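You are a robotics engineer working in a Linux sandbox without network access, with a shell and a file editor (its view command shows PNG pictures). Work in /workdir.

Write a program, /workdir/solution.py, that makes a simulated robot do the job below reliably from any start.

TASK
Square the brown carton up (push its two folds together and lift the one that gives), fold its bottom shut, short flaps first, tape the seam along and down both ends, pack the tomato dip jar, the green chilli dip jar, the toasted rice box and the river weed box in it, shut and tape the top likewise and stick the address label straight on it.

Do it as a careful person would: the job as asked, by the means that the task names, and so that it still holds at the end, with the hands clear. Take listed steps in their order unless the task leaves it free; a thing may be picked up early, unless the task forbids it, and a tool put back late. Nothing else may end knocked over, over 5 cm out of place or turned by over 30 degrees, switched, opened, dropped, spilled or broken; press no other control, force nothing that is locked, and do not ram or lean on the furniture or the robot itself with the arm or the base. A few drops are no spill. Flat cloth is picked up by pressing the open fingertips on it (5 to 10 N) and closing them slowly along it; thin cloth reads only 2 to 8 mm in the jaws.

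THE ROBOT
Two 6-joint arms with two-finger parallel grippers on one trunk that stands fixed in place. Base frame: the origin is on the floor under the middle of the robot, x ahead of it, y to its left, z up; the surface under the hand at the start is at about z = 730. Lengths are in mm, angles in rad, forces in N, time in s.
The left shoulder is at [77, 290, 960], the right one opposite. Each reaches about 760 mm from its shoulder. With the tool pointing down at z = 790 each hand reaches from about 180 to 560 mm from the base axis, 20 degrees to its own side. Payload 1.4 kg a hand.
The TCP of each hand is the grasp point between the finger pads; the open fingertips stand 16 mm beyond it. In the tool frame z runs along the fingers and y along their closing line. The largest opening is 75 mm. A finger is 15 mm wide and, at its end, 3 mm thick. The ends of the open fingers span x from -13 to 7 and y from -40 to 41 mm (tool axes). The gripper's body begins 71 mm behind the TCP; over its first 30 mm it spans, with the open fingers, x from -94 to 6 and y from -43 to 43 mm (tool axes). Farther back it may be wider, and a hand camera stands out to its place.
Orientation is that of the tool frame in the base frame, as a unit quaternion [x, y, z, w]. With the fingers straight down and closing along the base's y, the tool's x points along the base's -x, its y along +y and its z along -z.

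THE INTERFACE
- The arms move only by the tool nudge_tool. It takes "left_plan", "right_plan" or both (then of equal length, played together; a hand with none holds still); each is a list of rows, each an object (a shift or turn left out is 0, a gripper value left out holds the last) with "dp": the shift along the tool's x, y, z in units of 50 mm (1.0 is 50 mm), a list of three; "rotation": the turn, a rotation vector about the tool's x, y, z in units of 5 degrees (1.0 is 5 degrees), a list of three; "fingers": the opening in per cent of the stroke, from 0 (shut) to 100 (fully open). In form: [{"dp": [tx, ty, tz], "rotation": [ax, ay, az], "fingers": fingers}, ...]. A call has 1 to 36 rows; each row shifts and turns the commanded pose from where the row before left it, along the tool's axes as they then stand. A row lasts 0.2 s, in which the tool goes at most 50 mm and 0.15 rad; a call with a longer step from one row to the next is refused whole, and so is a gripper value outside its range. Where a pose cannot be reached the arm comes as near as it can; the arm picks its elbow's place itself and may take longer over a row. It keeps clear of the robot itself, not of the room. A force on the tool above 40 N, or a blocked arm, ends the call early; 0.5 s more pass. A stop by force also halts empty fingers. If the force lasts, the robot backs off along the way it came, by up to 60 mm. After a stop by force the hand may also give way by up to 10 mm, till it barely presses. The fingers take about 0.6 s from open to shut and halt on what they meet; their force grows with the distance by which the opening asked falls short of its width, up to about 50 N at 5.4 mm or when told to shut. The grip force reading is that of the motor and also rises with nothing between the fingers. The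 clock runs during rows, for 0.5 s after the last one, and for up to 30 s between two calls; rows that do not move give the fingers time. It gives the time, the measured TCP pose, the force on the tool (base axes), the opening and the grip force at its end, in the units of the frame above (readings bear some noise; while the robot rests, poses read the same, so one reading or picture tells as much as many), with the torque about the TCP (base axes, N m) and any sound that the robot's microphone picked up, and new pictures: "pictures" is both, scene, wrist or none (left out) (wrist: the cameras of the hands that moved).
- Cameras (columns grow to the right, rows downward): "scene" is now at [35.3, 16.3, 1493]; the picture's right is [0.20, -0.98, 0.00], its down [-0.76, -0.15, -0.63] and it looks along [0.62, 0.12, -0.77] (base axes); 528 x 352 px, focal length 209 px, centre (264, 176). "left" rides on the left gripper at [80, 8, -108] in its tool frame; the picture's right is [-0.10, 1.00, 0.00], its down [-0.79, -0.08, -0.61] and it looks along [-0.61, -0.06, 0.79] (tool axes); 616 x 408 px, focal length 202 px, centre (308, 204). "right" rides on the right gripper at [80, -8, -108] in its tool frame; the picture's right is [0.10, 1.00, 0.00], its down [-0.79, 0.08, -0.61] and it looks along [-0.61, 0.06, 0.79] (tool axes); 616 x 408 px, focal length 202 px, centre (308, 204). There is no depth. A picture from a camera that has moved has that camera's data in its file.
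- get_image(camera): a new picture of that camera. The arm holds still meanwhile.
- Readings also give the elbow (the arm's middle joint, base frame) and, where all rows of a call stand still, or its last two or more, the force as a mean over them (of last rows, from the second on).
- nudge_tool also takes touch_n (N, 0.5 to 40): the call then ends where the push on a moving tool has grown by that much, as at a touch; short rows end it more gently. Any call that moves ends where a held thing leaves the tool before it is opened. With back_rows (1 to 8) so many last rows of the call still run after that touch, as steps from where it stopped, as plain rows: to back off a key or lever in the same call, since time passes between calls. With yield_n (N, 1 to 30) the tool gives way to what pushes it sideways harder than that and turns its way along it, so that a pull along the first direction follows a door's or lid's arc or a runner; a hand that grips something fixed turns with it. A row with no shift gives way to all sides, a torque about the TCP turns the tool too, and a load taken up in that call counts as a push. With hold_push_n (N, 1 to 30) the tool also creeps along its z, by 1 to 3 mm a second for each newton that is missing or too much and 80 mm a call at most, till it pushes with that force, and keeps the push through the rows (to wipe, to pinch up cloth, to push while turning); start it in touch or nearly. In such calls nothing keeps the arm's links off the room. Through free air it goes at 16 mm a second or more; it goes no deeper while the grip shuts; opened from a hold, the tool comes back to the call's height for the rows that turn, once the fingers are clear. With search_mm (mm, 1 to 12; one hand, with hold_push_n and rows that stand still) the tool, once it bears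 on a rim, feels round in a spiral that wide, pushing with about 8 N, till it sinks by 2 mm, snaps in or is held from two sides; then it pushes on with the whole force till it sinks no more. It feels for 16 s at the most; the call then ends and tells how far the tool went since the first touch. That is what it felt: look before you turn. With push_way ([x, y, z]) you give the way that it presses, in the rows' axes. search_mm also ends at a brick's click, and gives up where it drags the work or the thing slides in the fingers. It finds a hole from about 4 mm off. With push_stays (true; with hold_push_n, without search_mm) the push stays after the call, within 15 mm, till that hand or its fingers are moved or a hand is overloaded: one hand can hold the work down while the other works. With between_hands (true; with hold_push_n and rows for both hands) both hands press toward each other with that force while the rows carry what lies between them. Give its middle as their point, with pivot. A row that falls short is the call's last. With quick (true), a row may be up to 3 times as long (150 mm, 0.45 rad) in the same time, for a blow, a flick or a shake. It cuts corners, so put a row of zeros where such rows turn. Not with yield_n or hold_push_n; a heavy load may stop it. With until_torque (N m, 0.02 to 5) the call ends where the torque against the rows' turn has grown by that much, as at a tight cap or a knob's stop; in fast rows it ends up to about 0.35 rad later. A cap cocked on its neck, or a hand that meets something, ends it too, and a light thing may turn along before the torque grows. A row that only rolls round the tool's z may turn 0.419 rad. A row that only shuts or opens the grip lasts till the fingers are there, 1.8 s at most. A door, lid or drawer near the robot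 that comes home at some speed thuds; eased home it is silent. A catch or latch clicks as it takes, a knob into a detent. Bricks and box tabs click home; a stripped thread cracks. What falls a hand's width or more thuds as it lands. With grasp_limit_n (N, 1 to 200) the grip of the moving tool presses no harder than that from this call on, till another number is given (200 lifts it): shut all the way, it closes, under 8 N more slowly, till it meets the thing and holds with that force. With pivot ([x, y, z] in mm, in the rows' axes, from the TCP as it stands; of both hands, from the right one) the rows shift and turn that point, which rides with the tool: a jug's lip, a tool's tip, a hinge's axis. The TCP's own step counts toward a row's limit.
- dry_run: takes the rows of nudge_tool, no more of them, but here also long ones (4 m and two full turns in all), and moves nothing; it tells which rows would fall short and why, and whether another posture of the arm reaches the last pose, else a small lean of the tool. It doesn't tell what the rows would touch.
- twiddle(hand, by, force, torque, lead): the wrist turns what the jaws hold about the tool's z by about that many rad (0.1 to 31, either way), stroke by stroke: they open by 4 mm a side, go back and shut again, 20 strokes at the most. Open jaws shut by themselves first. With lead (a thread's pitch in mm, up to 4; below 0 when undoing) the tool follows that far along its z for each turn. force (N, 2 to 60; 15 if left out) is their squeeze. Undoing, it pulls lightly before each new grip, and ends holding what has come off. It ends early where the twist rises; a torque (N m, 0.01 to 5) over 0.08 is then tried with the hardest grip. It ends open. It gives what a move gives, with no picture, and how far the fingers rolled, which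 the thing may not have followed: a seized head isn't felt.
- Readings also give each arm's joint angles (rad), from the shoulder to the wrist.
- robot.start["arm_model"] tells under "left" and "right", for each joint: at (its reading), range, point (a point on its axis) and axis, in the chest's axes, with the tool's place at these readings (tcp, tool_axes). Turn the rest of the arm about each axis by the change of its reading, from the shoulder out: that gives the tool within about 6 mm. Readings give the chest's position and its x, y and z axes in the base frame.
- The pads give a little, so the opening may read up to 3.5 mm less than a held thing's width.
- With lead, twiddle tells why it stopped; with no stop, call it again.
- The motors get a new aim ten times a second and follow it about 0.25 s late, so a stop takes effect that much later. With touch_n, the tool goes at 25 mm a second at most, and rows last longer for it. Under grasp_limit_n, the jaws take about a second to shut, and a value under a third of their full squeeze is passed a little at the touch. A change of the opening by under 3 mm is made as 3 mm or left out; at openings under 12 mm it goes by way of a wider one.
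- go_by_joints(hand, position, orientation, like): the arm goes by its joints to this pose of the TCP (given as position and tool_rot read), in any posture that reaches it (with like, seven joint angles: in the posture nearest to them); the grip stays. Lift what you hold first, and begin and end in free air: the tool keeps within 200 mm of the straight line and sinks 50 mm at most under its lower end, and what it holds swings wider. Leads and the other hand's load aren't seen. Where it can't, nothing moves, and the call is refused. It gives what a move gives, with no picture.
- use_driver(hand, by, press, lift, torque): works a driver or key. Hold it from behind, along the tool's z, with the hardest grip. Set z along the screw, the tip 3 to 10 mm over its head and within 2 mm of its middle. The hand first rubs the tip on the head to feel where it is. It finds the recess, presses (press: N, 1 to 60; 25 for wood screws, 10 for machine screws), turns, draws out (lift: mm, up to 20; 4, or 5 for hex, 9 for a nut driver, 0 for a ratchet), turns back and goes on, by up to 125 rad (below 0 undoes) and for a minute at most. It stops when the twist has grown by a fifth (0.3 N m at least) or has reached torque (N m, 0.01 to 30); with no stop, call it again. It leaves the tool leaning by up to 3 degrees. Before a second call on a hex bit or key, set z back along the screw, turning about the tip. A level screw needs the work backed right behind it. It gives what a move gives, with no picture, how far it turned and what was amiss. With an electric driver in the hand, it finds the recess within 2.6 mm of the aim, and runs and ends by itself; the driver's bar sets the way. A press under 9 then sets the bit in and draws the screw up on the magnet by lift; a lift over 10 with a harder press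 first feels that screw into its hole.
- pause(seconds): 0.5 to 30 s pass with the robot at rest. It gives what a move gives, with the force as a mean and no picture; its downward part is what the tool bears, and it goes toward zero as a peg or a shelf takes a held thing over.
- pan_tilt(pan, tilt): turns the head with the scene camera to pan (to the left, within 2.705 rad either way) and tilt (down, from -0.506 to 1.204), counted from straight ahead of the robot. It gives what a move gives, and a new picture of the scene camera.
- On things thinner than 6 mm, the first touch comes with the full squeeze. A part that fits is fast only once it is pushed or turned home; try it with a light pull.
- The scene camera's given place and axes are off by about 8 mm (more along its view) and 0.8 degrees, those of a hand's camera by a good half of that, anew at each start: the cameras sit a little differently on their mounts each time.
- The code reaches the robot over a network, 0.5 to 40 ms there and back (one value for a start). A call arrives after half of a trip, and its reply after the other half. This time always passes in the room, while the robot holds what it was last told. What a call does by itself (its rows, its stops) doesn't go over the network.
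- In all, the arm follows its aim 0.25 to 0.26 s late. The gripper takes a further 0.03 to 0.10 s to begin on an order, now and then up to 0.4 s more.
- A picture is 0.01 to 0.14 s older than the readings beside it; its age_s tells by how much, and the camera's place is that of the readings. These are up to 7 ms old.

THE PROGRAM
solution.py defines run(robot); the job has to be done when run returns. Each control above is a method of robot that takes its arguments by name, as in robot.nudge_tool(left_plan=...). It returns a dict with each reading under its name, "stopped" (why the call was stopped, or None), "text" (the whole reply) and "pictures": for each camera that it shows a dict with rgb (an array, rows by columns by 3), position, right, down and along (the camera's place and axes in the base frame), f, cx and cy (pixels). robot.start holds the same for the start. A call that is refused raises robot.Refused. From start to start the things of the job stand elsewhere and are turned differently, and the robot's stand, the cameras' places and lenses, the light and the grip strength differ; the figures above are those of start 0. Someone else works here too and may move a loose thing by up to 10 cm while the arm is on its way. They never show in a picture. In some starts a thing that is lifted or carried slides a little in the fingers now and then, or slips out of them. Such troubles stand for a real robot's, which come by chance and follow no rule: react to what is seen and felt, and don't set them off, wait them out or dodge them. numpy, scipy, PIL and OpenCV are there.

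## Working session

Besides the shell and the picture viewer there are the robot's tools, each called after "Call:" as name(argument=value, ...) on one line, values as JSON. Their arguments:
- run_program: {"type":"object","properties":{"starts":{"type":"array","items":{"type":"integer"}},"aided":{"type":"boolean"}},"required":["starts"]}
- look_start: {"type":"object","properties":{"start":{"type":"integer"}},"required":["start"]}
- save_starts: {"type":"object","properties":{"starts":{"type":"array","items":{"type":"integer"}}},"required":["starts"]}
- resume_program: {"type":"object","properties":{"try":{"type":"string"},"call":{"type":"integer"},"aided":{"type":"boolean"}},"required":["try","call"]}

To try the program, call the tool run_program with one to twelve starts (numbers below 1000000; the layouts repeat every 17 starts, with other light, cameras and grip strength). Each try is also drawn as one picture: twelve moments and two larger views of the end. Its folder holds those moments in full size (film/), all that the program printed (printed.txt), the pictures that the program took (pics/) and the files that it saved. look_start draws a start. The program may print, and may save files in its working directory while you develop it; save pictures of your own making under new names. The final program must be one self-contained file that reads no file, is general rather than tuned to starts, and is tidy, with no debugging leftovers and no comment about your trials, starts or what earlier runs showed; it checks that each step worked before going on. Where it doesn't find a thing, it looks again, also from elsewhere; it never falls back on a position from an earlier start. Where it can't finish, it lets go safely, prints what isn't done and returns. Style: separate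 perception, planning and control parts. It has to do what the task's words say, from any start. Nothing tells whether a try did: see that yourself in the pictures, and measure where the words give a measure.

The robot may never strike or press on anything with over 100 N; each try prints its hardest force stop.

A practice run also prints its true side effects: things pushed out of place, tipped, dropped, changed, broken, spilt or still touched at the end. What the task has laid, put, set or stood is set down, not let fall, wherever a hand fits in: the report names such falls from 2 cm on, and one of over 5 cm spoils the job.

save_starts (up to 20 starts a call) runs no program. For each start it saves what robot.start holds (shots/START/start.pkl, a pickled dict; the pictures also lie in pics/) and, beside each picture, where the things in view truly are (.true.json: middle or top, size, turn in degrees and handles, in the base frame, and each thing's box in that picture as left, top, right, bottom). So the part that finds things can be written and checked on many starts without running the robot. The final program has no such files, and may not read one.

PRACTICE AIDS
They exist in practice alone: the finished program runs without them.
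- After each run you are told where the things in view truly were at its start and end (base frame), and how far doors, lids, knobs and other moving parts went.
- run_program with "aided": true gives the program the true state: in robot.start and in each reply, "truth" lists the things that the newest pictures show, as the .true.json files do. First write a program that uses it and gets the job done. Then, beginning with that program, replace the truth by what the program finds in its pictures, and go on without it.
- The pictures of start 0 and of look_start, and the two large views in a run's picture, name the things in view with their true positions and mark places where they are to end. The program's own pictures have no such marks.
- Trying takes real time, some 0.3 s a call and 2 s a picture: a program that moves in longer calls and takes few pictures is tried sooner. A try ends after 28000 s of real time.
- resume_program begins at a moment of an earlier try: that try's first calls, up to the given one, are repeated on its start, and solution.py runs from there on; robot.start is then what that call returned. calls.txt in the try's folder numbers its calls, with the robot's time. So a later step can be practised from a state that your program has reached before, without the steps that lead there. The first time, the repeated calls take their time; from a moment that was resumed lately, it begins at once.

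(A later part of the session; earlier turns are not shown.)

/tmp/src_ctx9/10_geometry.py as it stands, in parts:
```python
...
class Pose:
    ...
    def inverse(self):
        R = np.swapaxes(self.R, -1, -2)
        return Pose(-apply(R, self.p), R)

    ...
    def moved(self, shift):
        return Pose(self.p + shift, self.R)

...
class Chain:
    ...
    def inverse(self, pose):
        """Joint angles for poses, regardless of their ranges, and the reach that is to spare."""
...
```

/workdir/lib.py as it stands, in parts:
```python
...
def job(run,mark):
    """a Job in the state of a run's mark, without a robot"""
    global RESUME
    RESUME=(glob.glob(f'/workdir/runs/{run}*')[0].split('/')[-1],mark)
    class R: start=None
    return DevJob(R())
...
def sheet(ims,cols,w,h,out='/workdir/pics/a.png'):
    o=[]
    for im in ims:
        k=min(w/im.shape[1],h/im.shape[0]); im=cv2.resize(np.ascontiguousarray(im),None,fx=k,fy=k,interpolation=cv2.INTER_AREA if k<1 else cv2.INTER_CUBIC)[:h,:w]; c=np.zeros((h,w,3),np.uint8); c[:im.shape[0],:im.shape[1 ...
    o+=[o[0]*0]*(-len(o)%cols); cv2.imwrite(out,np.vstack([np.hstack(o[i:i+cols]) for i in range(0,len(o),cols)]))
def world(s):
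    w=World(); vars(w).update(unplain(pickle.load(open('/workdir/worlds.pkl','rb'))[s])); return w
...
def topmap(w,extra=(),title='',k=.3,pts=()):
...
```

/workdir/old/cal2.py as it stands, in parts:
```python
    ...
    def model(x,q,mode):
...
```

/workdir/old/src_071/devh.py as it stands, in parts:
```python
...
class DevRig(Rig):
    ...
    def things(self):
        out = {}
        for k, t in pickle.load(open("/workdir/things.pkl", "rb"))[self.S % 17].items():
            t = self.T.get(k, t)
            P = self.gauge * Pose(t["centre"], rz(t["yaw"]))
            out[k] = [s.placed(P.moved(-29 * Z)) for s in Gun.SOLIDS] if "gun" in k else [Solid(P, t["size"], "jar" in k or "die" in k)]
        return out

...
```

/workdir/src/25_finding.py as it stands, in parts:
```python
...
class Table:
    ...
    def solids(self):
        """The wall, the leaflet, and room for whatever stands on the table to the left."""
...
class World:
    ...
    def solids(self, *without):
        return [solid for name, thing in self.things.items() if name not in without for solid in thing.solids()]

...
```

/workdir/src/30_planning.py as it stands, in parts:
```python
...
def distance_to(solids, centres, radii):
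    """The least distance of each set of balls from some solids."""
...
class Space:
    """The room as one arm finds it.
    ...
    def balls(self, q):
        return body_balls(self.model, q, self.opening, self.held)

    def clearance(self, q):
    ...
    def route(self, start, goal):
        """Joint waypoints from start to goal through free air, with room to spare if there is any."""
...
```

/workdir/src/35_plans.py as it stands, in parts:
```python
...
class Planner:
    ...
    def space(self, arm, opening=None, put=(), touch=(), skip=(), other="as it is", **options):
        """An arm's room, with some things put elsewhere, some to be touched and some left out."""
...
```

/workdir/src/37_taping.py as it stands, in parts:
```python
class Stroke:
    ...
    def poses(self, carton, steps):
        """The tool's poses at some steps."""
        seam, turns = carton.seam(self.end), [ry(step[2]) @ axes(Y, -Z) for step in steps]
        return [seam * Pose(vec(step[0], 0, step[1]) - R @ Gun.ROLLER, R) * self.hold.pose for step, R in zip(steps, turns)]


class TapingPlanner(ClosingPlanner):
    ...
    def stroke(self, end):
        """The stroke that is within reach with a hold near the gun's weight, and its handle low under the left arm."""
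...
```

```bash
cd /workdir && cat src/40_control.py; cat lib.py | head -120
```

```text
# ======================================================================
# Control
# ======================================================================

class Arm:
    """One arm's state: what it was told, and where it truly is."""

    def __init__(self, name, start):
        self.name = name
        chain = Chain(name, start["arm_model"][name])
        reading = self.reading(start)
        self.model = ArmModel(chain, reading.inverse() * View(name, start["pictures"][name]).given)
        self.read(start)
        self.fingers = 100 * min(1, self.width / 75)
        self.load, self.held, self.holds = (0.0, np.zeros(3)), None, None
        self.forget_command()

    def reading(self, reply):
        rotation = Rotation.from_quat(reply[self.name + "_tool_rot"]).as_matrix()
        return Pose(reply[self.name + "_position"], rotation)

    def read(self, reply):
        chain = self.model.chain
        q = np.array(reply[self.name + "_joint angles"])[chain.JOINTS]
        self.read_pose = self.reading(reply)
        self.q_read = q + np.clip(chain.inverse(self.read_pose)[0] - q, -0.001, 0.001)
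        self.force = np.array(reply[self.name + "_ft_force"], float)
        self.width = reply[self.name + "_grip_width"]

    def forget_command(self):
        """Take the arm's present place for its command."""
        self.command, self.q_command = self.read_pose, self.q_read
        self.q_goal = self.model.true_joints(self.q_read)
        self.lead, self.push = np.zeros(6), np.zeros(3)
        self.trim, self.adrift, self.told_fingers = np.zeros(6), True, None

    def take(self, thing, hold):
        """Note that the hand holds a thing, both being where they are now."""
        hold.pose = thing.pose.inverse() * self.pose
        self.holds, self.held = (thing, hold), thing.balls(self.pose)
        self.load = (thing.WEIGHT, hold.pose.local(thing.BALANCE))

    def unload(self):
        """Note that the held thing's weight rests on something else."""
        self.load, self.trim = (0.0, np.zeros(3)), np.zeros(6)

    @property
    def lost_hold(self):
        return self.holds is not None and abs(self.width - self.holds[0].GIRTH) > 10

    def carrying(self, q):
        """How far the joints must lead to bear what the hand holds."""
        weight, at = self.load
        return self.model.lead(q, weight * Z, at) if weight else 0

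    @property
    def q_flexed(self):
        """The read joints, with the links' flex under the present load."""
        model = self.model
        load = (self.q_command - self.q_read) * model.STIFFNESS
        load -= np.clip(load, -0.04 * model.STIFFNESS ** 0.6, 0.04 * model.STIFFNESS ** 0.6)
        return self.q_read + model.sag(self.q_read) - load * model.FLEX

    @property
    def q(self):
        return self.q_flexed + self.model.calibration[:6]

    @property
    def pose(self):
        return self.model.forward(self.q)

    @property
    def goal(self):
        return self.model.forward(self.q_goal)

    @property
    def busy(self):
        return self.holds is not None or bool(self.push.any())

    @property
    def opening(self):
        """The opening that the fingers have, or will have."""
        return max(self.width, 0.75 * self.fingers)

    def balls(self, poses=None, opening=None):
        """The balls that fill the arm at its goal, or at each of some poses."""
        q = self.q_goal if poses is None else self.model.inverse(Pose.stack(poses))[0]
        return body_balls(self.model, q, self.opening if opening is None else opening, self.held)

    def error(self, at=FINGERTIP):
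        """The force that would bring a point of the tool to its goal."""
        return self.model.stiffness(self.q, at) @ (self.goal(at) - self.pose(at))

    def lead_of(self, push, at):
        """How far the command must lead the tool to exert a force."""
        return norm(np.linalg.solve(self.model.stiffness(self.q, at), push))

    @property
    def lag(self):
        """From where the tool is to where it should be."""
        return self.goal.p - self.pose.p


class Go:
    """A waypoint: a pose or joint angles, the opening in mm, and a force to exert."""

    def __init__(self, to=None, opening=None, push=None, at=FINGERTIP):
        self.to, self.opening, self.push, self.at = to, opening, push, at


class Rig:
    """Moves the arms in true coordinates and takes calibrated pictures."""

    def __init__(self, robot):
        self.robot = robot
        self.left, self.right = Arm("left", robot.start), Arm("right", robot.start)
        self.arms = {"left": self.left, "right": self.right}
        self.calibration = Calibration({name: arm.model for name, arm in self.arms.items()})
        self.balances = {name: View(name, picture).balance() for name, picture in robot.start["pictures"].items()}
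        self.heard = ""

    def call(self, control, **arguments):
        try:
            reply = getattr(self.robot, control)(**arguments)
        except self.robot.Refused as refusal:
            raise Trouble(f"the robot refused a call: {refusal}") from None
        if "left_position" in reply:
            for arm in self.arms.values():
                arm.read(reply)
        self.heard += "".join(line for line in reply["text"].splitlines() if line.startswith("heard"))
        return reply

    def look(self, camera):
        view = View(camera, self.call("get_image", camera=camera)["pictures"][camera])
        if camera in self.arms:
            view.q, view.opening = self.arms[camera].q_flexed, self.arms[camera].width
        view.pose = self.calibration.camera(view)
        view.cast, view.table_level = self.balances[camera]
        view.blockers = np.vstack([np.column_stack(body_balls(arm.model, arm.q, arm.width, arm.held))
                                   for arm in self.arms.values()])
        return view

    def move(self, left=None, right=None, speed=150, spin=0.6, rest=0, **options):
        """Lead one or both arms through waypoints together."""
        ways = {arm: way if isinstance(way, list) else [way]
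                for arm, way in ((self.left, left), (self.right, right)) if way is not None}
        steps = {arm: [(arm.q_goal, arm.lead, arm.fingers)] for arm in ways}
        for i in range(max(map(len, ways.values()))):
            legs = {arm: way[i] if i < len(way) else Go() for arm, way in ways.items()}
            legs = {arm: leg if isinstance(leg, Go) else Go(leg) for arm, leg in legs.items()}
            count = max(self.rows_needed(arm, steps[arm][-1], leg, speed / 5, spin / 5)
                        for arm, leg in legs.items())
            for arm, leg in legs.items():
                steps[arm] += self.interpolate(arm, steps[arm][-1], leg, count)
                arm.push = arm.push if leg.push is None else leg.push
        steps = {arm: rows[1:] + rows[-1:] * rest for arm, rows in steps.items()}
        for first in range(0, len(next(iter(steps.values()))), 36):
            self.play({arm: rows[first:first + 36] for arm, rows in steps.items()}, options)

    @staticmethod
    def lead_for(arm, q, leg, lead):
        if leg.push is None:
            return lead
        lead = arm.model.lead(q, leg.push, leg.at)
        return lead / np.maximum(1, arm.model.strain(lead))

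    @staticmethod
    def joints_along(arm, q, leg, parts):
        if leg.to is None:
            return np.tile(q, (len(parts), 1))
        if isinstance(leg.to, np.ndarray):
            return q + (leg.to - q) * parts[:, None]
        joints, margin = arm.model.inverse(arm.model.forward(q).towards(leg.to, parts))
        if margin[parts > 0].min() < -0.08:
            raise Trouble(f"the {arm.name} hand cannot reach a place")
        return joints

    def rows_needed(self, arm, before, leg, shift, angle):
        q, lead, _ = before
        parts = np.linspace(0, 1, 9)
        joints = self.joints_along(arm, q, leg, parts)
        joints = joints + lead + (self.lead_for(arm, joints, leg, lead) - lead) * parts[:, None]
        poses = arm.model.forward(joints)
        length, turned = 8 * np.max(poses[:-1].gap(poses[1:]), 1)
        swing = 8 * np.abs(np.diff(joints, axis=0)).max()
        return max(1, int(np.ceil(max(length / shift, turned / angle, swing / 0.25) - 1e-6)))

    def interpolate(self, arm, before, leg, count):
        q, lead, fingers = before
        if leg.opening is not None:
            fingers = float(np.clip(leg.opening / 0.75, 0, 100))
        parts = np.arange(1, count + 1) / count
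        joints = self.joints_along(arm, q, leg, parts)
        leads = lead + (self.lead_for(arm, joints, leg, lead) - lead) * parts[:, None]
        return [(q, lead, fingers) for q, lead in zip(joints, leads)]

    def play(self, steps, options):
        plans, ends = {}, {}
        for arm, rows in steps.items():
            plan, command, fingers, chain = [], arm.command, arm.told_fingers, arm.model.chain
            for q, lead, opening in rows:
                q_command = np.clip(arm.model.read_joints(q) + lead + arm.carrying(q) + arm.trim,
                                    chain.low + 0.003, chain.high - 0.003)
                pose = chain.forward(q_command)
                length, angle = command.gap(pose)
                pose = command.towards(pose, min(1, 49 / (length + 1e-6), 0.148 / (angle + 1e-6)))
                step = command.inverse() * pose
                plan.append({"dp": (step.p / 50).tolist(),
                             "rotation": (np.degrees(log_rot(step.R)) / 5).tolist()})
                if opening != fingers:
                    plan[-1]["fingers"] = fingers = opening
                command = pose
            plans[arm.name + "_plan"], ends[arm] = plan, (command, q_command, *rows[-1])
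        reply = self.call("nudge_tool", **plans, **options)
        shortfalls = [float(mm) + 200 * float(rad) for mm, rad in re.findall(r"short by ([\d.]+) mm and ([\d.]+) rad", reply["text"])]
        for arm, end in ends.items():
            arm.command, arm.q_command, arm.q_goal, arm.lead, arm.fingers = end
            arm.told_fingers, arm.adrift = arm.fingers, arm.adrift or bool(shortfalls)
            if reply["stopped"]:
                arm.forget_command()
        if reply["stopped"]:
            raise Trouble(f"a move ended early: {reply['stopped']}")
        if max(shortfalls, default=0) > 45:
            raise Trouble("a place was out of reach")

    def anchor(self, arm):
        """In free air, give the command as an absolute pose: stops and limits make it drift."""
        arm.trim, arm.adrift = np.zeros(6), False
        arm.q_command = arm.model.read_joints(arm.q_goal) + arm.carrying(arm.q_goal)
        arm.command = arm.model.chain.forward(arm.q_command)
        reply = self.call("go_by_joints", hand=arm.name, position=arm.command.p.tolist(),
                          orientation=Rotation.from_matrix(arm.command.R).as_quat().tolist(),
                          like=np.insert(arm.q_command, 2, 0).tolist())
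        if reply["stopped"]:
            arm.forget_command()
            raise Trouble(f"a move ended early: {reply['stopped']}")

    def settle(self, *arms, within=1.0, tries=3):
        """In free air, make up for friction and load till the tools are at their goals."""
        for _ in range(tries):
            late = [arm for arm in arms if np.linalg.norm(arm.lag) > within]
            if not late:
                return
            for arm in late:
                arm.trim = np.clip(arm.trim + 0.9 * (arm.q_goal - arm.q), -0.2, 0.2)
            self.move(**{arm.name: Go() for arm in late})

    def bear(self, speed=120, **legs):
        """Move tools that rest on something and change their forces, in steps that the robot allows."""
        arms = {self.arms[name]: leg for name, leg in legs.items()}
        before = {arm: (arm.goal, arm.push) for arm in arms}
        steps = max(arm.lead_of(leg.push - arm.push, leg.at) / (26 if arm.lead_of(leg.push, leg.at) < 70 else 13)
                    for arm, leg in arms.items())
        for part in np.linspace(0, 1, 2 + int(steps))[1:]:
            self.move(speed=speed, **{arm.name: Go(arms[arm].to and pose.towards(arms[arm].to, part), arms[arm].opening,
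                                                   push + (arms[arm].push - push) * part, arms[arm].at)
                                      for arm, (pose, push) in before.items()})

    def grip(self, arm, opening, **options):
        self.move(**{arm.name: Go(opening=opening)}, rest=1, **options)
import glob,pickle,sys,time,json,warnings
warnings.filterwarnings('ignore')
exec(''.join(open(f).read() for f in sorted(glob.glob('/workdir/src/*.py')))+open('/workdir/devh.py').read())
def views(run):
    out=[]
    f=open(glob.glob(f'/workdir/runs/{run}*/views.pkl')[0],'rb'); ds=[]
    while f.peek(1):
        d=pickle.load(f); ds+=d if isinstance(d,list) else [d]
    for d in ds:
        v=object.__new__(View); v.screens=[]; vars(v).update(unplain(d)); v.cache={}; out.append(v)
    return out
def job(run,mark):
    """a Job in the state of a run's mark, without a robot"""
    global RESUME
    RESUME=(glob.glob(f'/workdir/runs/{run}*')[0].split('/')[-1],mark)
    class R: start=None
    return DevJob(R())
def rect(v,F,xr,yr,z=0,sc=3,g=20):
    """picture of view v on plane z of frame F; x right, y up"""
    xs=np.arange(xr[0],xr[1],1/sc); ys=np.arange(yr[1],yr[0],-1/sc)
    P=np.stack([*np.meshgrid(xs,ys),np.full((len(ys),len(xs)),z)],-1)
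    uv=(v.project(F(P))[0]-.5).astype(np.float32)
    im=cv2.remap(np.ascontiguousarray(v.rgb[...,::-1]),uv[...,0],uv[...,1],cv2.INTER_CUBIC)
    if not g: return im
    ov=im.copy()
    for x in range(int(np.ceil(xr[0]/g))*g,int(xr[1]),g):
        u=int((x-xr[0])*sc); cv2.line(ov,(u,0),(u,im.shape[0]),(0,255,255),1); cv2.putText(im,str(x),(u+1,10),0,.35,(255,0,0))
    for y in range(int(np.ceil(yr[0]/g))*g,int(yr[1]),g):
        u=int((yr[1]-y)*sc); cv2.line(ov,(0,u),(im.shape[1],u),(0,255,255),1); cv2.putText(im,str(y),(0,u-1),0,.35,(255,0,0))
    return cv2.addWeighted(ov,.25,im,.75,0)
def draw(f,i=0,sc=2,pad=15):
    s=f.sightings[i]; im=cv2.resize(s.view.rgb[...,::-1],None,fx=sc,fy=sc,interpolation=cv2.INTER_CUBIC)
    for p,g,fo,t in zip(s.pixels,s.good,s.found,s.pixels+s.shifts[:,None]*s.normals):
        cv2.circle(im,tuple(((p*sc-.5)*4).astype(int).tolist()),4,(0,255,255) if g else (0,0,255) if fo else (255,0,0),-1,cv2.LINE_AA,2)
    if not len(s.pixels): return im
    lo=np.maximum(s.pixels.min(0)-pad,0)*sc; hi=(s.pixels.max(0)+pad)*sc
    return im[int(lo[1]):int(hi[1]),int(lo[0]):int(hi[0])]
def sheet(ims,cols,w,h,out='/workdir/pics/a.png'):
    o=[]
    for im in ims:
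        k=min(w/im.shape[1],h/im.shape[0]); im=cv2.resize(np.ascontiguousarray(im),None,fx=k,fy=k,interpolation=cv2.INTER_AREA if k<1 else cv2.INTER_CUBIC)[:h,:w]; c=np.zeros((h,w,3),np.uint8); c[:im.shape[0],:im.shape[1]]=im; o.append(c)
    o+=[o[0]*0]*(-len(o)%cols); cv2.imwrite(out,np.vstack([np.hstack(o[i:i+cols]) for i in range(0,len(o),cols)]))
def world(s):
    w=World(); vars(w).update(unplain(pickle.load(open('/workdir/worlds.pkl','rb'))[s])); return w
def planner(s):
    st=pickle.load(open(f'/workdir/shots/{s}/start.pkl','rb')); L,R=Arm('left',st),Arm('right',st); ARMS.update(left=L,right=R)
    for a in (L,R): a.q_goal=a.model.inverse(Planner.PARKS[a.name])[0]
    return LabellingPlanner(world(s),L,R)
def topmap(w,extra=(),title='',k=.3,pts=()):
    def px(p): return np.stack([(380-p[...,1])*k,(860-p[...,0])*k],-1).astype(np.int32)
    im=np.full((int(760*k),int(1060*k),3),255,np.uint8)
    def poly(P,col,t=1): cv2.polylines(im,[cv2.convexHull(px(P))],True,col,t,cv2.LINE_AA)
    cv2.fillConvexPoly(im,cv2.convexHull(px(w.table.pose(np.c_[Solid.CORNERS[:,:2]*w.table.half,np.zeros(8)]))),(215,240,215))
    f,sp=w.table.leaflet; cv2.line(im,*[tuple(px(f((0,y,0))).tolist()) for y in(-sp/2,sp/2)],(0,0,0),2)
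    for so in extra: poly(so.vertices(),(230,170,170))
    for n,t in w.things.items():
        if n in('table','surroundings'): continue
        col=(0,0,255) if 'tomato' in n else (0,160,0) if 'chilli' in n else (0,190,220) if 'rice' in n else (160,160,0) if 'weed' in n else (30,90,160) if n=='carton' else (100,100,100)
        for so in t.solids(): poly(so.vertices(),col,2 if t.name in [g.name for g in GOODS] else 1)
    for p in pts: cv2.circle(im,tuple(px(p).tolist()),1,(255,0,255),-1)
    for y in(300,-300): cv2.circle(im,tuple(px(vec(110,y)).tolist()),4,(0,0,0),-1)
    cv2.putText(im,str(title),(5,18),0,.6,(0,0,0),2); cv2.rectangle(im,(0,0),(im.shape[1]-1,im.shape[0]-1),(0,0,0)); return im
def fk(s,mark='fail'):
    """planner in the state of a fake run's mark"""
    P=planner(s); vars(P.world).update(unplain(pickle.load(open(f'/tmp/fk/snaps{s}.pkl','rb'))[mark]['world'])); return P
```

```bash
cd /workdir && sed -n '878,975p' runs/123_start36/log.txt | cut -c1-220 | head -40; cat devh.py | head -120
```

```text
[938] == fold2
[938] plan stroke 0.0s Stroke(Hold(right <[-62. -16.  27.] x[90. -0. 44.] z[ 44.  -0. -90.]> 55) 58.0)
[939]      L [238. 432. 985.] lag[-3.  0. -0.] w0.0
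[941]      R [ 274. -444.  807.] lag[ 2.  2. -1.] w55.1
[942] find ['right'] tape g [ 304. -359.  730.] yaw 60 | moved [0. 0. 0.] | TRUE [([309.0, -359.0, 759.0], 60.0, 0)]
[943]      R [ 274. -443.  806.] lag[ 2.  2. -0.] w55.1
[944]      R [ 275. -441.  805.] lag[-0. -0.  0.] w55.1
[945]      R [ 287. -421.  761.] lag[-1. -0. -1.] w55.1
[946]      R [ 291. -414.  744.] lag[-1. -0. -1.] w55.1
[947]      R [ 291. -413.  744.] lag[-1. -1. -1.] w21.8
[948]      R [ 292. -411.  773.] lag[-1. -2.  1.] w21.8
[948] low way 341 1.8s None
[948] !! tape2 Trouble('no free way for the arm was found') tape:3212 go:2560 route:1225 route_with:1255 grow_trees:1294
[949]      L [236. 433. 985.] lag[-0. -0. -0.] w0.0 R [ 292. -409.  773.] lag[ 0. -2.  0.] w21.8
[950]      R [ 292. -409.  772.] lag[ 0. -2.  1.] w21.8
[951]      L [236. 433. 985.] lag[0. 0. 0.] w0.0
[951] low way 2076 0.2s [ 288 -420   58]
[952]      R [ 291. -409.  774.] lag[-0. -4.  0.] w21.8
[954]      R [ 292. -414.  774.] lag[-1.  1. -1.] w21.8
[955]      R [ 292. -413.  743.] lag[-0. -0. -3.] w21.8
[956]      R [ 292. -413.  744.] lag[-1. -1.  0.] w21.8
[957]      R [ 292. -413.  743.] lag[-1. -0.  1.] w54.8
[958]      R [ 277. -437.  805.] lag[-1. -3.  2.] w54.8
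[959]      R [ 134. -565.  986.] lag[-2. -0. -1.] w54.8
[960]      R [ 134. -564.  985.] lag[-2. -1. -0.] w54.8
[961]      L [236. 433. 985.] lag[0. 0. 0.] w0.0
[963] plan stroke 0.1s Stroke(Hold(right <[-62. -16.  27.] x[90. -0. 44.] z[ 44.  -0. -90.]> 55) 58.0)
[964]      R [ 274. -442.  807.] lag[ 1.  1. -2.] w54.8
[965] find ['right'] tape g [ 304. -357.  730.] yaw 60 | moved [0. 2. 0.] | TRUE [([310.0, -357.0, 759.0], 60.0, 0)]
[966]      R [ 273. -439.  806.] lag[ 1. -0. -0.] w54.8
[967]      R [ 274. -438.  806.] lag[ 1. -1.  0.] w54.8
[968]      R [ 275. -439.  806.] lag[-0.  0. -0.] w54.8
[969]      R [ 288. -422.  762.] lag[-3.  2. -2.] w54.8
[970]      R [ 285. -418.  760.] lag[ 0. -2.  1.] w54.8
[971]      R [ 290. -412.  743.] lag[ 1.  0. -0.] w54.8
[972]      R [ 290. -412.  743.] lag[ 1. -0. -0.] w21.8
[973]      R [ 295. -403.  779.] lag[-5. -8. -6.] w25.4
[973] low way 327 1.7s None
[973] !! tape2 Trouble('no free way for the arm was found') tape:3212 go:2560 route:1225 route_with:1255 grow_trees:1294
[974]      L [236. 433. 985.] lag[-0.  0. -0.] w0.0 R [ 298. -397.  785.] lag[-4. -6. -6.] w21.4


# ---------------------------------------------------------------- dev only
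import pickle, os, sys, time, traceback
np.set_printoptions(precision=1, suppress=True, linewidth=200)
KEEP = ("command", "q_command", "q_goal", "lead", "push", "trim", "fingers", "load", "held", "holds", "adrift", "told_fingers", "read_pose", "q_read", "force", "width")
LOG, ARMS = [], {}


def plain(o):
    if isinstance(o, Arm): return ("Arm", o.name)
    if isinstance(o, Pose): return ("Pose", o.p.copy(), o.R.copy())
    if isinstance(o, dict): return {k: plain(v) for k, v in o.items()}
    if isinstance(o, (list, tuple)): return type(o)(plain(v) for v in o)
    if hasattr(o, "__dict__") and type(o).__name__ in globals(): return ("Obj", type(o).__name__, plain(vars(o)))
    return copy.deepcopy(o)


def unplain(o):
    if isinstance(o, tuple) and o and isinstance(o[0], str):
        if o[0] == "Arm": return ARMS[o[1]]
        if o[0] == "Pose": return Pose(o[1], o[2])
        if o[0] == "Obj":
            x = object.__new__(globals()[o[1]]); vars(x).update(unplain(o[2])); return x
    if isinstance(o, dict): return {k: unplain(v) for k, v in o.items()}
    if isinstance(o, (list, tuple)): return type(o)(unplain(v) for v in o)
    return o


def log(*a): LOG.append(f"[{DevRig.n}] " + " ".join(map(str, a)))
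def say(*a): log(*a); print(LOG[-1])


def describe(t):
    if t is None: return "None"
    o = f"{t.name[:6]} {t.pose.p.round(0)} yaw {heading(t.pose.R[:, 0]):.0f}"
    if isinstance(t, Carton):
        o += f" Y{(100 * t.pose.R[:, 1]).round(0)} sh {t.shear:.0f} " + " ".join(f"{w[0].upper()}{e[0]}={a:.0f}" for (w, e), a in t.flaps.items() if abs(a) > 2.5)
    return o


def true_carton(seen):
    T = {tuple(k.split()[2:4]): t for k, t in seen.items() if k.startswith("brown carton") and "inside" not in k}
    if len(T) < 3: return None
    c = Carton(Pose(), 90)
    for k, t in T.items():
        if k in c.flaps: c.flaps[k] = t["now"]
        if k[1:] == ("wall",): c.shear = 180 - t["now"] if k[0] == "back" else t["now"]
    P = c.panels(); A = [P[k or ("front", "wall")].pose.p for k in T]; B = [t["centre"] for t in T.values()]
    for k, t in T.items():
        if k in c.flaps: A.append(c.flap(*k).p); B.append(t["pivot"])
    A, B = np.array(A), np.array(B, float)
    R = Rotation.align_vectors(B - B.mean(0), A - A.mean(0))[0].as_matrix()
    return c.at(Pose(B.mean(0) - R @ A.mean(0), R))


class DevRig(Rig):
    n = 0

    def __init__(self, robot):
        super().__init__(robot); ARMS.update(self.arms); self.views, self.seen = open("views.pkl", "wb"), {}

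    def call(self, control, **k):
        r = super().call(control, **k); DevRig.n += 1; self.last = r
        if r.get("truth"): self.seen = {t["name"]: t for t in r["truth"]}
        for l in r["text"].split("\n"):
            if l and not l.startswith(("stopped", "taken", "time", "left_", "right_", "chest", "head", "pictures", "left joints", "right joints", "truth")) and "so far" not in l: log("   >>", l[:200])
        if r.get("stopped"): log("   STOP", r["stopped"][:200])
        return r

    def play(self, steps, options):
        try: super().play(steps, options)
        finally: log("    ", *[f"{a.name[0].upper()} {a.pose(FINGERTIP).round(0)} lag{(a.goal(FINGERTIP) - a.pose(FINGERTIP)).round(0)}" + f" p{a.push.round(0)} F{a.force.round(0)}" * bool(a.push.any()) + f" w{a.width:.1f}" + f" J{np.abs(a.q_command - a.q_read).max():.2f}@{np.abs(a.q_command - a.q_read).argmax()}" * bool(np.abs(a.q_command - a.q_read).max() > .11) for a in steps])

    def look(self, camera):
        v = super().look(camera)
        pickle.dump(plain(dict({k: x for k, x in vars(v).items() if k != "cache"}, n=self.n, truth=self.last.get("truth"))), self.views)
        return v


class DevJob(Job):
    def __init__(self, robot):
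        real, self.snaps = robot.start, {}
        self.S = int(os.getcwd().split("start")[-1].split("/")[0]) if "start" in os.getcwd() else START
        if RESUME:
            self.snaps = pickle.load(open(f"/workdir/runs/{RESUME[0].replace('*', str(self.S))}/snaps.pkl", "rb"))
            robot.start = self.snaps["start"]
        self.snaps["start"] = robot.start
        super().__init__(DevRig(robot)); robot.start = real
        if RESUME:
            s = unplain(self.snaps[RESUME[1]]); DevRig.n = s["n"]
            self.snaps = {k: v for k, v in self.snaps.items() if k == "start" or v["n"] <= s["n"]}
            for h, a in self.rig.arms.items(): vars(a).update(s[h]); a.model.calibration = s["cal"][h]
            self.rig.calibration.scene = s["cal"]["scene"]; vars(self.world).update(s["world"]); vars(self).update(s["job"])
        find = self.eyes.find

        def logged(thing, *arms, **k):
            seen = find(thing, *arms, **k); t = ""
            if isinstance(thing, Carton): t = describe(true_carton(self.rig.seen))
            else: t = [(v["centre"], v["yaw"], v["tilt"]) for n, v in self.rig.seen.items() if n.endswith(thing.name)]
            log("find", [a.name for a in arms], describe(seen), "| moved", seen and (seen.pose.p - thing.pose.p).round(0), "| TRUE", t)
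            return seen
        self.eyes.find = logged

    def mark(self, name, loud=True):
        s = {h: {k: getattr(a, k) for k in KEEP} for h, a in self.rig.arms.items()}
        s.update(n=DevRig.n, cal={"scene": self.rig.calibration.scene, **{h: a.model.calibration for h, a in self.rig.arms.items()}}, world=vars(self.world),
                 job={k: v for k, v in vars(self).items() if k not in ("rig", "left", "right", "world", "eyes", "plan", "snaps", "S", "_names") and not callable(v) or isinstance(v, Pose)})
        self.snaps[name] = plain(s); (say if loud else log)("==", name)

    MARKS = "survey square up1 fold1 tape1 up2 tomato chilli rice weed fold2 tape2 stuck label".split()

    def steps(self):
        steps = super().steps(); self._names = {s[0]: m for s, m in zip(steps, self.MARKS)}
        return steps[self.MARKS.index(RESUME[1]) + 1 if RESUME else 0:self.MARKS.index(STOP) + 1 if STOP else None]

    def persist(self, words, method, *details):
        def logged(*a):
            try: return method(*a)
            except Exception as e:
```

```bash
cd /workdir && sed -n '180,246p' runs/123_start45/log.txt | cut -c1-250; ls runs/123_start45 runs/123_start45/film
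```

```text
[206] find ['left'] carton [422. -39. 813.] yaw -88 Y[100.   3.  -2.] sh 30 Ft=3 Lb=4 | moved [0. 0. 1.] | TRUE None
[206] plan fold_pitches 0.0s 0.0 0.0
[207]      L [414.  84. 746.] lag[ 1. -3.  0.] w0.0
[208]      R [ 419. -262.  825.] lag[ 3.  1. -1.] w47.9
[211] find ['left', 'right'] carton [423. -39. 813.] yaw -88 Y[100.   3.  -1.] sh 29 Ft=4 Lb=3 | moved [ 1. -0.  0.] | TRUE carton [426. -43. 809.] yaw -89 Y[100.   2.   0.] sh 31 
[212]      L [416.  83. 747.] lag[-0. -2. -0.] w0.0 R [ 420. -262.  822.] lag[ 3.  0. -1.] w47.9
[213]      L [417.  81. 747.] lag[-1. -1. -1.] w0.0 R [ 424. -262.  821.] lag[-1.  0. -0.] w47.9
[214]      L [416.  81. 747.] lag[-0. -0. -0.] w0.0
[215]      L [415.  81. 731.] lag[ 1. -1. -3.] p[ 0.  0. -2.] F[-2.  2.  5.] w0.0 R [ 427. -264.  798.] lag[-4.  2.  2.] p[ 0.  0. -2.] F[ 0. -0.  0.] w47.9
[216]    STOP stopped in row 4 (left hand): the force on the tool passed its limit at 40 N (the readings are from after the stop); the commanded pose is now the measured one
[216]      L [415.  73. 731.] lag[0. 0. 0.] w0.0 R [ 425. -254.  795.] lag[0. 0. 0.] w47.9
[216] !! square Trouble('a move ended early: stopped in row 4 (left hand): the force on the tool passed its limit at 40 N (the readings are from after the stop); the  square_up:2855 overbend:2905 take_folds:2870 move_all:2544 move:2291 play:3543 play
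[217]      L [415.  73. 731.] lag[ 0. -0.  0.] w0.0 R [ 425. -254.  795.] lag[-0.  0. -0.] w47.9
[218]      R [ 421. -285.  946.] lag[ 0. -1.  2.] w47.9
[219]      L [411.  93. 900.] lag[ 1. -0.  5.] w0.0
[220]      R [ 132. -563.  986.] lag[ 0. -2. -1.] w47.9
[222]      L [238. 432. 985.] lag[-2. -0. -0.] w0.0
[224]      R [ 132. -564.  986.] lag[-0. -1. -1.] w47.9
[225]      L [237. 432. 985.] lag[-2. -0.  0.] w0.0
[227] plan fold_pitches 0.0s 0.0 0.0
[228]      L [415.  86. 747.] lag[ 0. -2. -1.] w0.0
[229]      R [ 419. -262.  819.] lag[ 2.  1. -1.] w47.9
[232] find ['left', 'right'] carton [423. -36. 812.] yaw -89 Y[100.   2.  -1.] sh 27 Ft=5 | moved [ 1. -1. -1.] | TRUE carton [426. -39. 809.] yaw -89 Y[100.   2.  -0.] sh 28 
[233]      L [417.  85. 748.] lag[-1. -1. -2.] w0.0 R [ 422. -263.  816.] lag[ 1. -0. -1.] w47.9
[234]      L [416.  84. 746.] lag[ 1. -0.  1.] w0.0 R [ 422. -262.  815.] lag[ 0. -0.  0.] w47.9
[235]      L [415.  84. 731.] lag[ 2. -1. -3.] p[ 0.  0. -2.] F[-2.  2.  5.] w0.0 R [ 424. -266.  792.] lag[-2.  3.  2.] p[ 0.  0. -2.] F[-0. -1. -1.] w47.9
[236]      L [416.  71. 731.] lag[ 1. -0. -1.] p[ 0. -1. -2.] F[-0.  2.  2.] w0.0 R [ 421. -251.  788.] lag[1. 1. 3.] p[-0.  1. -2.] F[ 2. -1.  1.] w47.9
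[237]      L [415.  71. 730.] lag[ 2. -1.  1.] p[ 0. -3. -1.] F[-1.  5.  2.] w0.0 R [ 422. -220.  834.] lag[-0.  2.  2.] p[-0.  3. -2.] F[ 1. -3.  2.] w48.3
[238]      L [415.  72. 730.] lag[ 2. -1.  1.] p[ 0. -3. -1.] F[-1.  3.  2.] w0.0 R [ 421. -172.  866.] lag[-1. -1. -2.] p[-0.  3. -2.] F[ 2. -4.  4.] w48.1
[239]      L [416.  71. 731.] lag[ 1. -1.  1.] p[ 0. -3. -1.] F[-1.  4.  1.] w0.0 R [ 417. -115.  877.] lag[ 2. -6. -1.] p[-0.  3. -2.] F[ 2. -3.  1.] w47.9
[240]      L [416.  71. 731.] lag[1. 0. 0.] p[ 0. -2. -1.] F[0. 2. 2.] w0.0 R [ 418. -110.  877.] lag[ 1. -6. -1.] p[-0.  3. -5.] F[ 0. -1.  4.] w48.1
[241]      L [416.  72. 731.] lag[ 1. -1.  1.] p[ 0.  0. -1.] F[-2.  1.  2.] w0.0 R [ 419. -110.  878.] lag[ 0. -1. -2.] p[-0.  2. -8.] F[ 0. -2.  8.] w48.3
[242]      L [413. 169. 823.] lag[1. 3. 5.] w0.0
[243]      L [239. 430. 985.] lag[-4.  2.  0.] w0.0
[245]      R [418. -76. 868.] lag[ 0. -1.  3.] p[-0.  1. -7.] F[0. 0. 4.] w48.3
[246]      R [416. -41. 843.] lag[ 1.  0. 13.] p[-0.  1. -7.] F[-0.  0.  3.] w47.9
[247]      R [417. -24. 837.] lag[-1. 11. -1.] p[-0.  1. -7.] F[ 1. -3.  8.] w47.7
[249]      R [417. -26. 834.] lag[-0.  4. 10.] p[-0.  0. -4.] F[ 1. -0.  2.] w47.9
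[250]      R [417. -32. 848.] lag[-0.  2.  4.] w47.9
[251]      R [ 420. -116.  921.] lag[-1. -0.  5.] w47.9
[252]      R [ 135. -566.  985.] lag[-3.  1. -0.] w47.9
[256] find ['left'] carton [422. -15. 810.] yaw -90 Y[100.  -1.   0.] sh 90 Rt=7 Lb=4 | moved [ 0.  6. -1.] | TRUE None
[256] == square
[257] !! up1 Trouble('no way was found to stand the carton up') set_up:2940 upend:2952 approach:2609 plan:2949 wrapped:3611 upend:1681 best_of:1345
[258]      L [237. 432. 985.] lag[-0.  0. -0.] w0.0 R [ 134. -565.  985.] lag[-0. -0. -0.] w47.9
[259]      R [ 134. -565.  985.] lag[-0. -0. -0.] w47.9
[260]      L [237. 432. 985.] lag[-0.  0. -0.] w0.0
[261]      R [ 134. -565.  985.] lag[-0. -0. -0.] w47.9
[262]      L [237. 432. 985.] lag[-0.  0. -0.] w0.0
[265] !! up1 Trouble('no way was found to stand the carton up') set_up:2940 upend:2952 approach:2609 plan:2949 wrapped:3611 upend:1681 best_of:1345
[266]      L [237. 432. 985.] lag[0. 0. 0.] w0.0 R [ 134. -565.  985.] lag[-0.  0.  0.] w47.9
[267]      R [ 134. -565.  985.] lag[-0.  0.  0.] w47.9
[268]      L [237. 432. 985.] lag[0. 0. 0.] w0.0
[269]      R [ 134. -565.  985.] lag[-0.  0.  0.] w47.9
[270]      L [237. 432. 985.] lag[0. 0. 0.] w0.0
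[273] !! up1 Trouble('no way was found to stand the carton up') set_up:2940 upend:2952 approach:2609 plan:2949 wrapped:3611 upend:1681 best_of:1345
[274]      L [237. 432. 985.] lag[ 0. -0. -0.] w0.0 R [ 134. -565.  985.] lag[-0. -0.  0.] w47.9
[275]      R [ 134. -565.  985.] lag[-0. -0.  0.] w47.9
[276]      L [237. 432. 985.] lag[ 0. -0.  0.] w0.0
[277]      R [ 134. -565.  985.] lag[-0. -0.  0.] w47.9
[278]      L [237. 432. 985.] lag[ 0. -0.  0.] w0.0
[281] !! up1 Trouble('no way was found to stand the carton up') set_up:2940 upend:2952 approach:2609 plan:2949 wrapped:3611 upend:1681 best_of:1345
runs/123_start45:
calls.txt
film
film.png
log.txt
pics
printed.txt
snaps.pkl
solution.py
views.pkl

runs/123_start45/film:
00_0s.png
01_30s.png
02_75s.png
03_101s.png
04_146s.png
05_189s.png
06_275s.png
07_313s.png
08_346s.png
09_353s.png
10_364s.png
11_368s.png
```

```bash
cd /workdir && cat runs/123_start45/printed.txt | cut -c1-250 | tail -15; grep -n "STOP" runs/12[23]_start*/log.txt | cut -c1-220; sed -n '205,220p' runs/123_start45/calls.txt | cut -c1-300
```

```text
Trouble with the step 'square the carton up': a move ended early: stopped in row 4 (left hand): the force on the tool passed its limit at 40 N (the readings are from after the stop); the commanded pose is now the measured one
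Trouble with the step 'stand it bottom up': no way was found to stand the carton up
Trouble with the step 'stand it bottom up': no way was found to stand the carton up
Trouble with the step 'stand it bottom up': no way was found to stand the carton up
[281] !! up1 Trouble('no way was found to stand the carton up') set_up:2940 upend:2952 approach:2609 plan:2949 wrapped:3611 upend:1681 best_of:1345
calls 281
runs/122_start36/log.txt:70:[98]    STOP stopped in row 2 (left hand): the held thing left the tool; the commanded pose is now the measured one
runs/122_start39/log.txt:180:[220]    STOP stopped in row 1 (right hand): the force on the tool passed its limit at 40 N (the readings are from after the stop); the commanded pose is now the measured one
runs/122_start39/log.txt:1021:[1075]    STOP stopped in row 7 (right hand): the held thing left the tool; the commanded pose is now the measured one
runs/122_start40/log.txt:276:[329]    STOP stopped in row 9 (right hand): the held thing left the tool; the commanded pose is now the measured one
runs/122_start42/log.txt:484:[541]    STOP stopped in row 4 (left hand): the held thing left the tool; the commanded pose is now the measured one
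runs/122_start42/log.txt:563:[623]    STOP stopped in row 5 (right hand): the held thing left the tool; the commanded pose is now the measured one
runs/122_start43/log.txt:514:[561]    STOP stopped in row 4 (left hand): the held thing left the tool; the commanded pose is now the measured one
runs/122_start47/log.txt:579:[647]    STOP stopped in row 5 (right hand): the held thing left the tool; the commanded pose is now the measured one
runs/123_start42/log.txt:359:[415]    STOP stopped in row 5 (right hand): the held thing left the tool; the commanded pose is now the measured one
runs/123_start42/log.txt:400:[457]    STOP stopped in row 19 (right hand): the held thing left the tool; the commanded pose is now the measured one
runs/123_start45/log.txt:189:[216]    STOP stopped in row 4 (left hand): the force on the tool passed its limit at 40 N (the readings are from after the stop); the commanded pose is now the measured one
runs/123_start47/log.txt:517:[565]    STOP stopped in row 20 (left hand): the held thing left the tool; the commanded pose is now the measured one
runs/123_start48/log.txt:763:[826]    STOP stopped in row 5 (left hand): the arm was blocked; the commanded pose is now the measured one
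runs/123_start50/log.txt:195:[233]    STOP stopped in row 4 (left hand): the force on the tool passed its limit at 40 N (the readings are from after the stop); the commanded pose is now the measured one
runs/123_start50/log.txt:398:[454]    STOP stopped in row 12 (left hand): the arm was blocked; the commanded pose is now the measured one
205 276.5 s get_image
206 276.6 s get_image
207 279.9 s nudge_tool
208 282.9 s nudge_tool
209 282.9 s get_image
210 282.9 s get_image
211 282.9 s get_image
212 284.0 s nudge_tool
213 284.7 s nudge_tool
214 285.4 s nudge_tool
215 287.0 s nudge_tool
216 288.3 s nudge_tool
217 289.0 s nudge_tool
218 292.0 s nudge_tool
219 295.1 s nudge_tool
220 297.8 s nudge_tool
```

```bash
cd /workdir && cat > /tmp/s.py <<'E'
from lib import *
ims=[]
for r,m in (('123_start45','survey'),('123_start45','square'),('123_start36','fold1'),('123_start36','tape1'),('123_start36','fold2'),('123_start42','fail')):
    try:
        j=job(r,m); ims.append(topmap(j.world,title=r[-2:]+m,k=.45))
    except Exception as e: print(r,m,repr(e))
sheet(ims,3,480,345)
E
python - < /tmp/s.py
```

```text
123_start42 fail KeyError('left')
```

View /workdir/pics/a.png

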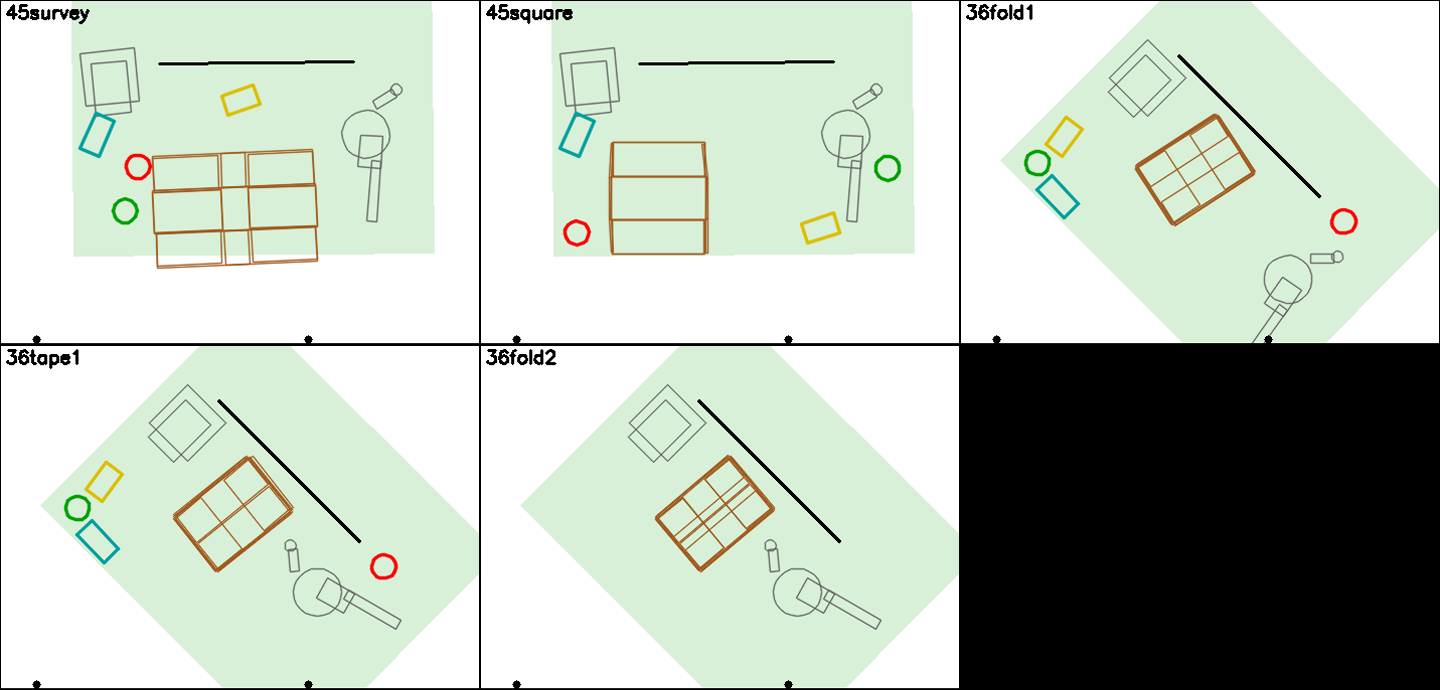

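```bash
cd /workdir && grep -nE 'low way|stroke' runs/123_start*/log.txt | grep -A1 stroke | grep -v '^--' | cut -c6-200 | awk -F: '{print $1": "$3$4}' | sed 's/log.txt//;s/plan stroke//;s/Stroke(Hold(right//' | cut -c1-150 | head -70
cat > /tmp/s.py <<'E'
from lib import *
j=job('123_start36','fold2'); P=j.plan; R=j.right
st=P.stroke('top'); g=j.world['tape gun']
pose=g.pose*st.hold.pose
R.q_goal=R.model.inverse(pose)[0]; R.holds=(g,st.hold); R.held=g.balls(pose); R.fingers=0; R.width=22
j.world.things.pop('tape gun')
R.q_goal=R.model.inverse(pose.moved(30*Z))[0]
goal=st.poses(j.carton,st.waiting)[0]; q,m=R.model.inverse(goal)
sp=P.space(R)
print(goal.p,m,sp.clearance(np.array([R.q_goal,q])),q,R.q_goal)
for n,t in j.world.things.items():
    c,r=sp.balls(np.array([R.q_goal,q])); print(n,distance_to(t.solids(),c,r))
print('body',distance_to(Space.BODY,c,r))
try: print(len(sp.route(R.q_goal,q)))
except Trouble as e: print(e)
E
python - < /tmp/s.py
```

```text
123_start36/: [374]  0.1s  <[-62. -16.  27.] x[97. -0. 24.] z[ 24.  -0. -97.]> 55) 74.0)
123_start36/: [405] low way 1440 7.7s [ 295 -260   81] [ 318 -413  141] [ 311 -445  121] [ 290 -417   61]
123_start36/: [938]  0.0s  <[-62. -16.  27.] x[90. -0. 44.] z[ 44.  -0. -90.]> 55) 58.0)
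123_start36/: [948] low way 341 1.8s None
123_start36/: [963]  0.1s  <[-62. -16.  27.] x[90. -0. 44.] z[ 44.  -0. -90.]> 55) 58.0)
123_start36/: [973] low way 327 1.7s None
123_start36/: [990]  0.1s  <[-62. -16.  27.] x[90. -0. 44.] z[ 44.  -0. -90.]> 55) 58.0)
123_start36/: [999] low way 338 1.8s None
123_start36/: [1014]  0.0s  <[-62. -16.  27.] x[90. -0. 44.] z[ 44.  -0. -90.]> 55) 58.0)
123_start36/: [1024] low way 336 1.9s None
123_start37/: [419]  0.0s  <[-62. -16.  27.] x[97. -0. 24.] z[ 24.  -0. -97.]> 55) 74.0)
123_start37/: [431] low way 2170 0.2s [ 479 -471   58] [ 496 -506   58] [ 501 -517   58] [ 501 -517   58] [ 501 -517   58] [ 501 -517   58]
123_start37/: [905]  0.1s  <[-62. -16.  27.] x[90. -0. 44.] z[ 44.  -0. -90.]> 55) 58.0)
123_start37/: [917] low way 18 0.1s None
123_start40/: [287]  0.0s  <[-62. -16.  27.] x[97. -0. 24.] z[ 24.  -0. -97.]> 55) 82.0)
123_start40/: [300] low way 1608 0.2s [ 537 -552   57] [ 518 -559   57] [ 511 -562   57] [ 511 -562   57] [ 511 -562   57] [ 511 -562   57]
123_start40/: [798]  0.1s  <[-62. -16.  27.] x[90. -0. 44.] z[ 44.  -0. -90.]> 55) 66.0)
123_start40/: [811] low way 9 0.0s None
123_start42/: [382]  0.1s  <[-62. -16.  27.] x[97. -0. 24.] z[ 24.  -0. -97.]> 55) 74.0)
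123_start42/: [394] low way 1975 0.3s [ 511 -474   56] [ 512 -476   56] [ 516 -483   56] [ 522 -495   56] [ 532 -512   56] [ 538 -524   56]
123_start42/: [445]  0.0s  <[-62. -16.  27.] x[94. -0. 34.] z[ 34.  -0. -94.]> 55) 66.0)
123_start42/: [456] low way 20 0.1s None
123_start42/: [476]  0.0s  <[-62. -16.  27.] x[94. -0. 34.] z[ 34.  -0. -94.]> 55) 66.0)
123_start42/: [484]  0.0s  <[-62. -16.  27.] x[94. -0. 34.] z[ 34.  -0. -94.]> 55) 66.0)
123_start44/: [72] low way 2284 0.1s [312  83  93] [306  97  93] [302 104  93] [300 108  93]
123_start44/: [346]  0.1s  <[-62. -16.  27.] x[94. -0. 34.] z[ 34.  -0. -94.]> 55) 82.0)
123_start44/: [357] low way 2259 0.2s [ 407 -518   56] [ 410 -524   56] [ 414 -531   56] [ 418 -537   56] [ 422 -544   56] [ 424 -548   56]
123_start44/: [489]  0.1s  <[-62. -16.  27.] x[94. -0. 34.] z[ 34.  -0. -94.]> 55) 82.0)
123_start44/: [497] low way 68 0.4s None
123_start44/: [929]  0.1s  <[-62. -16.  27.] x[90. -0. 44.] z[ 44.  -0. -90.]> 55) 58.0)
123_start44/: [941] low way 24 0.1s None
123_start46/: [351]  0.1s  <[-62. -16.  27.] x[97. -0. 24.] z[ 24.  -0. -97.]> 55) 82.0)
123_start46/: [364] low way 2046 0.3s [ 525 -476   58] [ 525 -477   58] [ 523 -494   58] [ 522 -520   58] [ 522 -520   58]
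123_start46/: [853]  0.1s  <[-62. -16.  27.] x[90. -0. 44.] z[ 44.  -0. -90.]> 55) 66.0)
123_start46/: [866] low way 8 0.0s None
123_start47/: [363]  0.0s  <[-62. -16.  27.] x[97. -0. 24.] z[ 24.  -0. -97.]> 55) 82.0)
123_start47/: [376] low way 1648 0.2s [ 565 -502   58] [ 552 -520   58] [ 543 -532   58] [ 537 -541   58]
123_start47/: [903]  0.1s  <[-62. -16.  27.] x[90. -0. 44.] z[ 44.  -0. -90.]> 55) 66.0)
123_start47/: [914] low way 8 0.0s None
123_start47/: [988]  0.0s  <[-62. -16.  27.] x[90. -0. 44.] z[ 44.  -0. -90.]> 55) 66.0)
123_start47/: [1000] low way 7 0.0s None
123_start48/: [364]  0.1s  <[-62. -16.  27.] x[97. -0. 24.] z[ 24.  -0. -97.]> 55) 74.0)
123_start48/: [377] low way 2040 0.3s [ 494 -500   59] [ 504 -516   59] [ 507 -521   59] [ 507 -521   59] [ 515 -534   59] [ 521 -543   59]
123_start48/: [899]  0.1s  <[-62. -16.  27.] x[90. -0. 44.] z[ 44.  -0. -90.]> 55) 58.0)
123_start48/: [910] low way 14 0.1s None
123_start49/: [367]  0.0s  <[-62. -16.  27.] x[94. -0. 34.] z[ 34.  -0. -94.]> 55) 74.0)
123_start49/: [379] low way 2255 0.2s [ 450 -426   57] [ 449 -428   57] [ 449 -430   57] [ 448 -433   57] [ 443 -462   57] [ 439 -481   57]
123_start49/: [859]  0.0s  <[-62. -16.  27.] x[90. -0. 44.] z[ 44.  -0. -90.]> 55) 58.0)
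123_start49/: [872] low way 45 0.3s None
123_start50/: [494]  0.0s  <[-62. -16.  27.] x[97. -0. 24.] z[ 24.  -0. -97.]> 55) 74.0)
123_start50/: [505] low way 2229 0.3s [ 445 -400   58] [ 446 -401   58] [ 448 -404   58] [ 450 -408   58] [ 470 -444   58] [ 483 -468   58]
123_start50/: [975]  0.0s  <[-62. -16.  27.] x[90. -0. 44.] z[ 44.  -0. -90.]> 55) 58.0)
123_start50/: [986] low way 49 0.3s None
[ 635.  -311.3  980.5] 0.6859483651292683 [ 19.1 -43.8] [-0.2  0.7  1.2  0.4  0.7 -0.4] [-0.9  0.5  2.3  0.6  1.2  1.1]
table [29.9 42.2]
surroundings [100.2 -43.8]
carton [42.6 44.6]
label feeder [200. 200.]
address label [200. 200.]
body [ 19.1 106.3]
no free way for the arm was found
```

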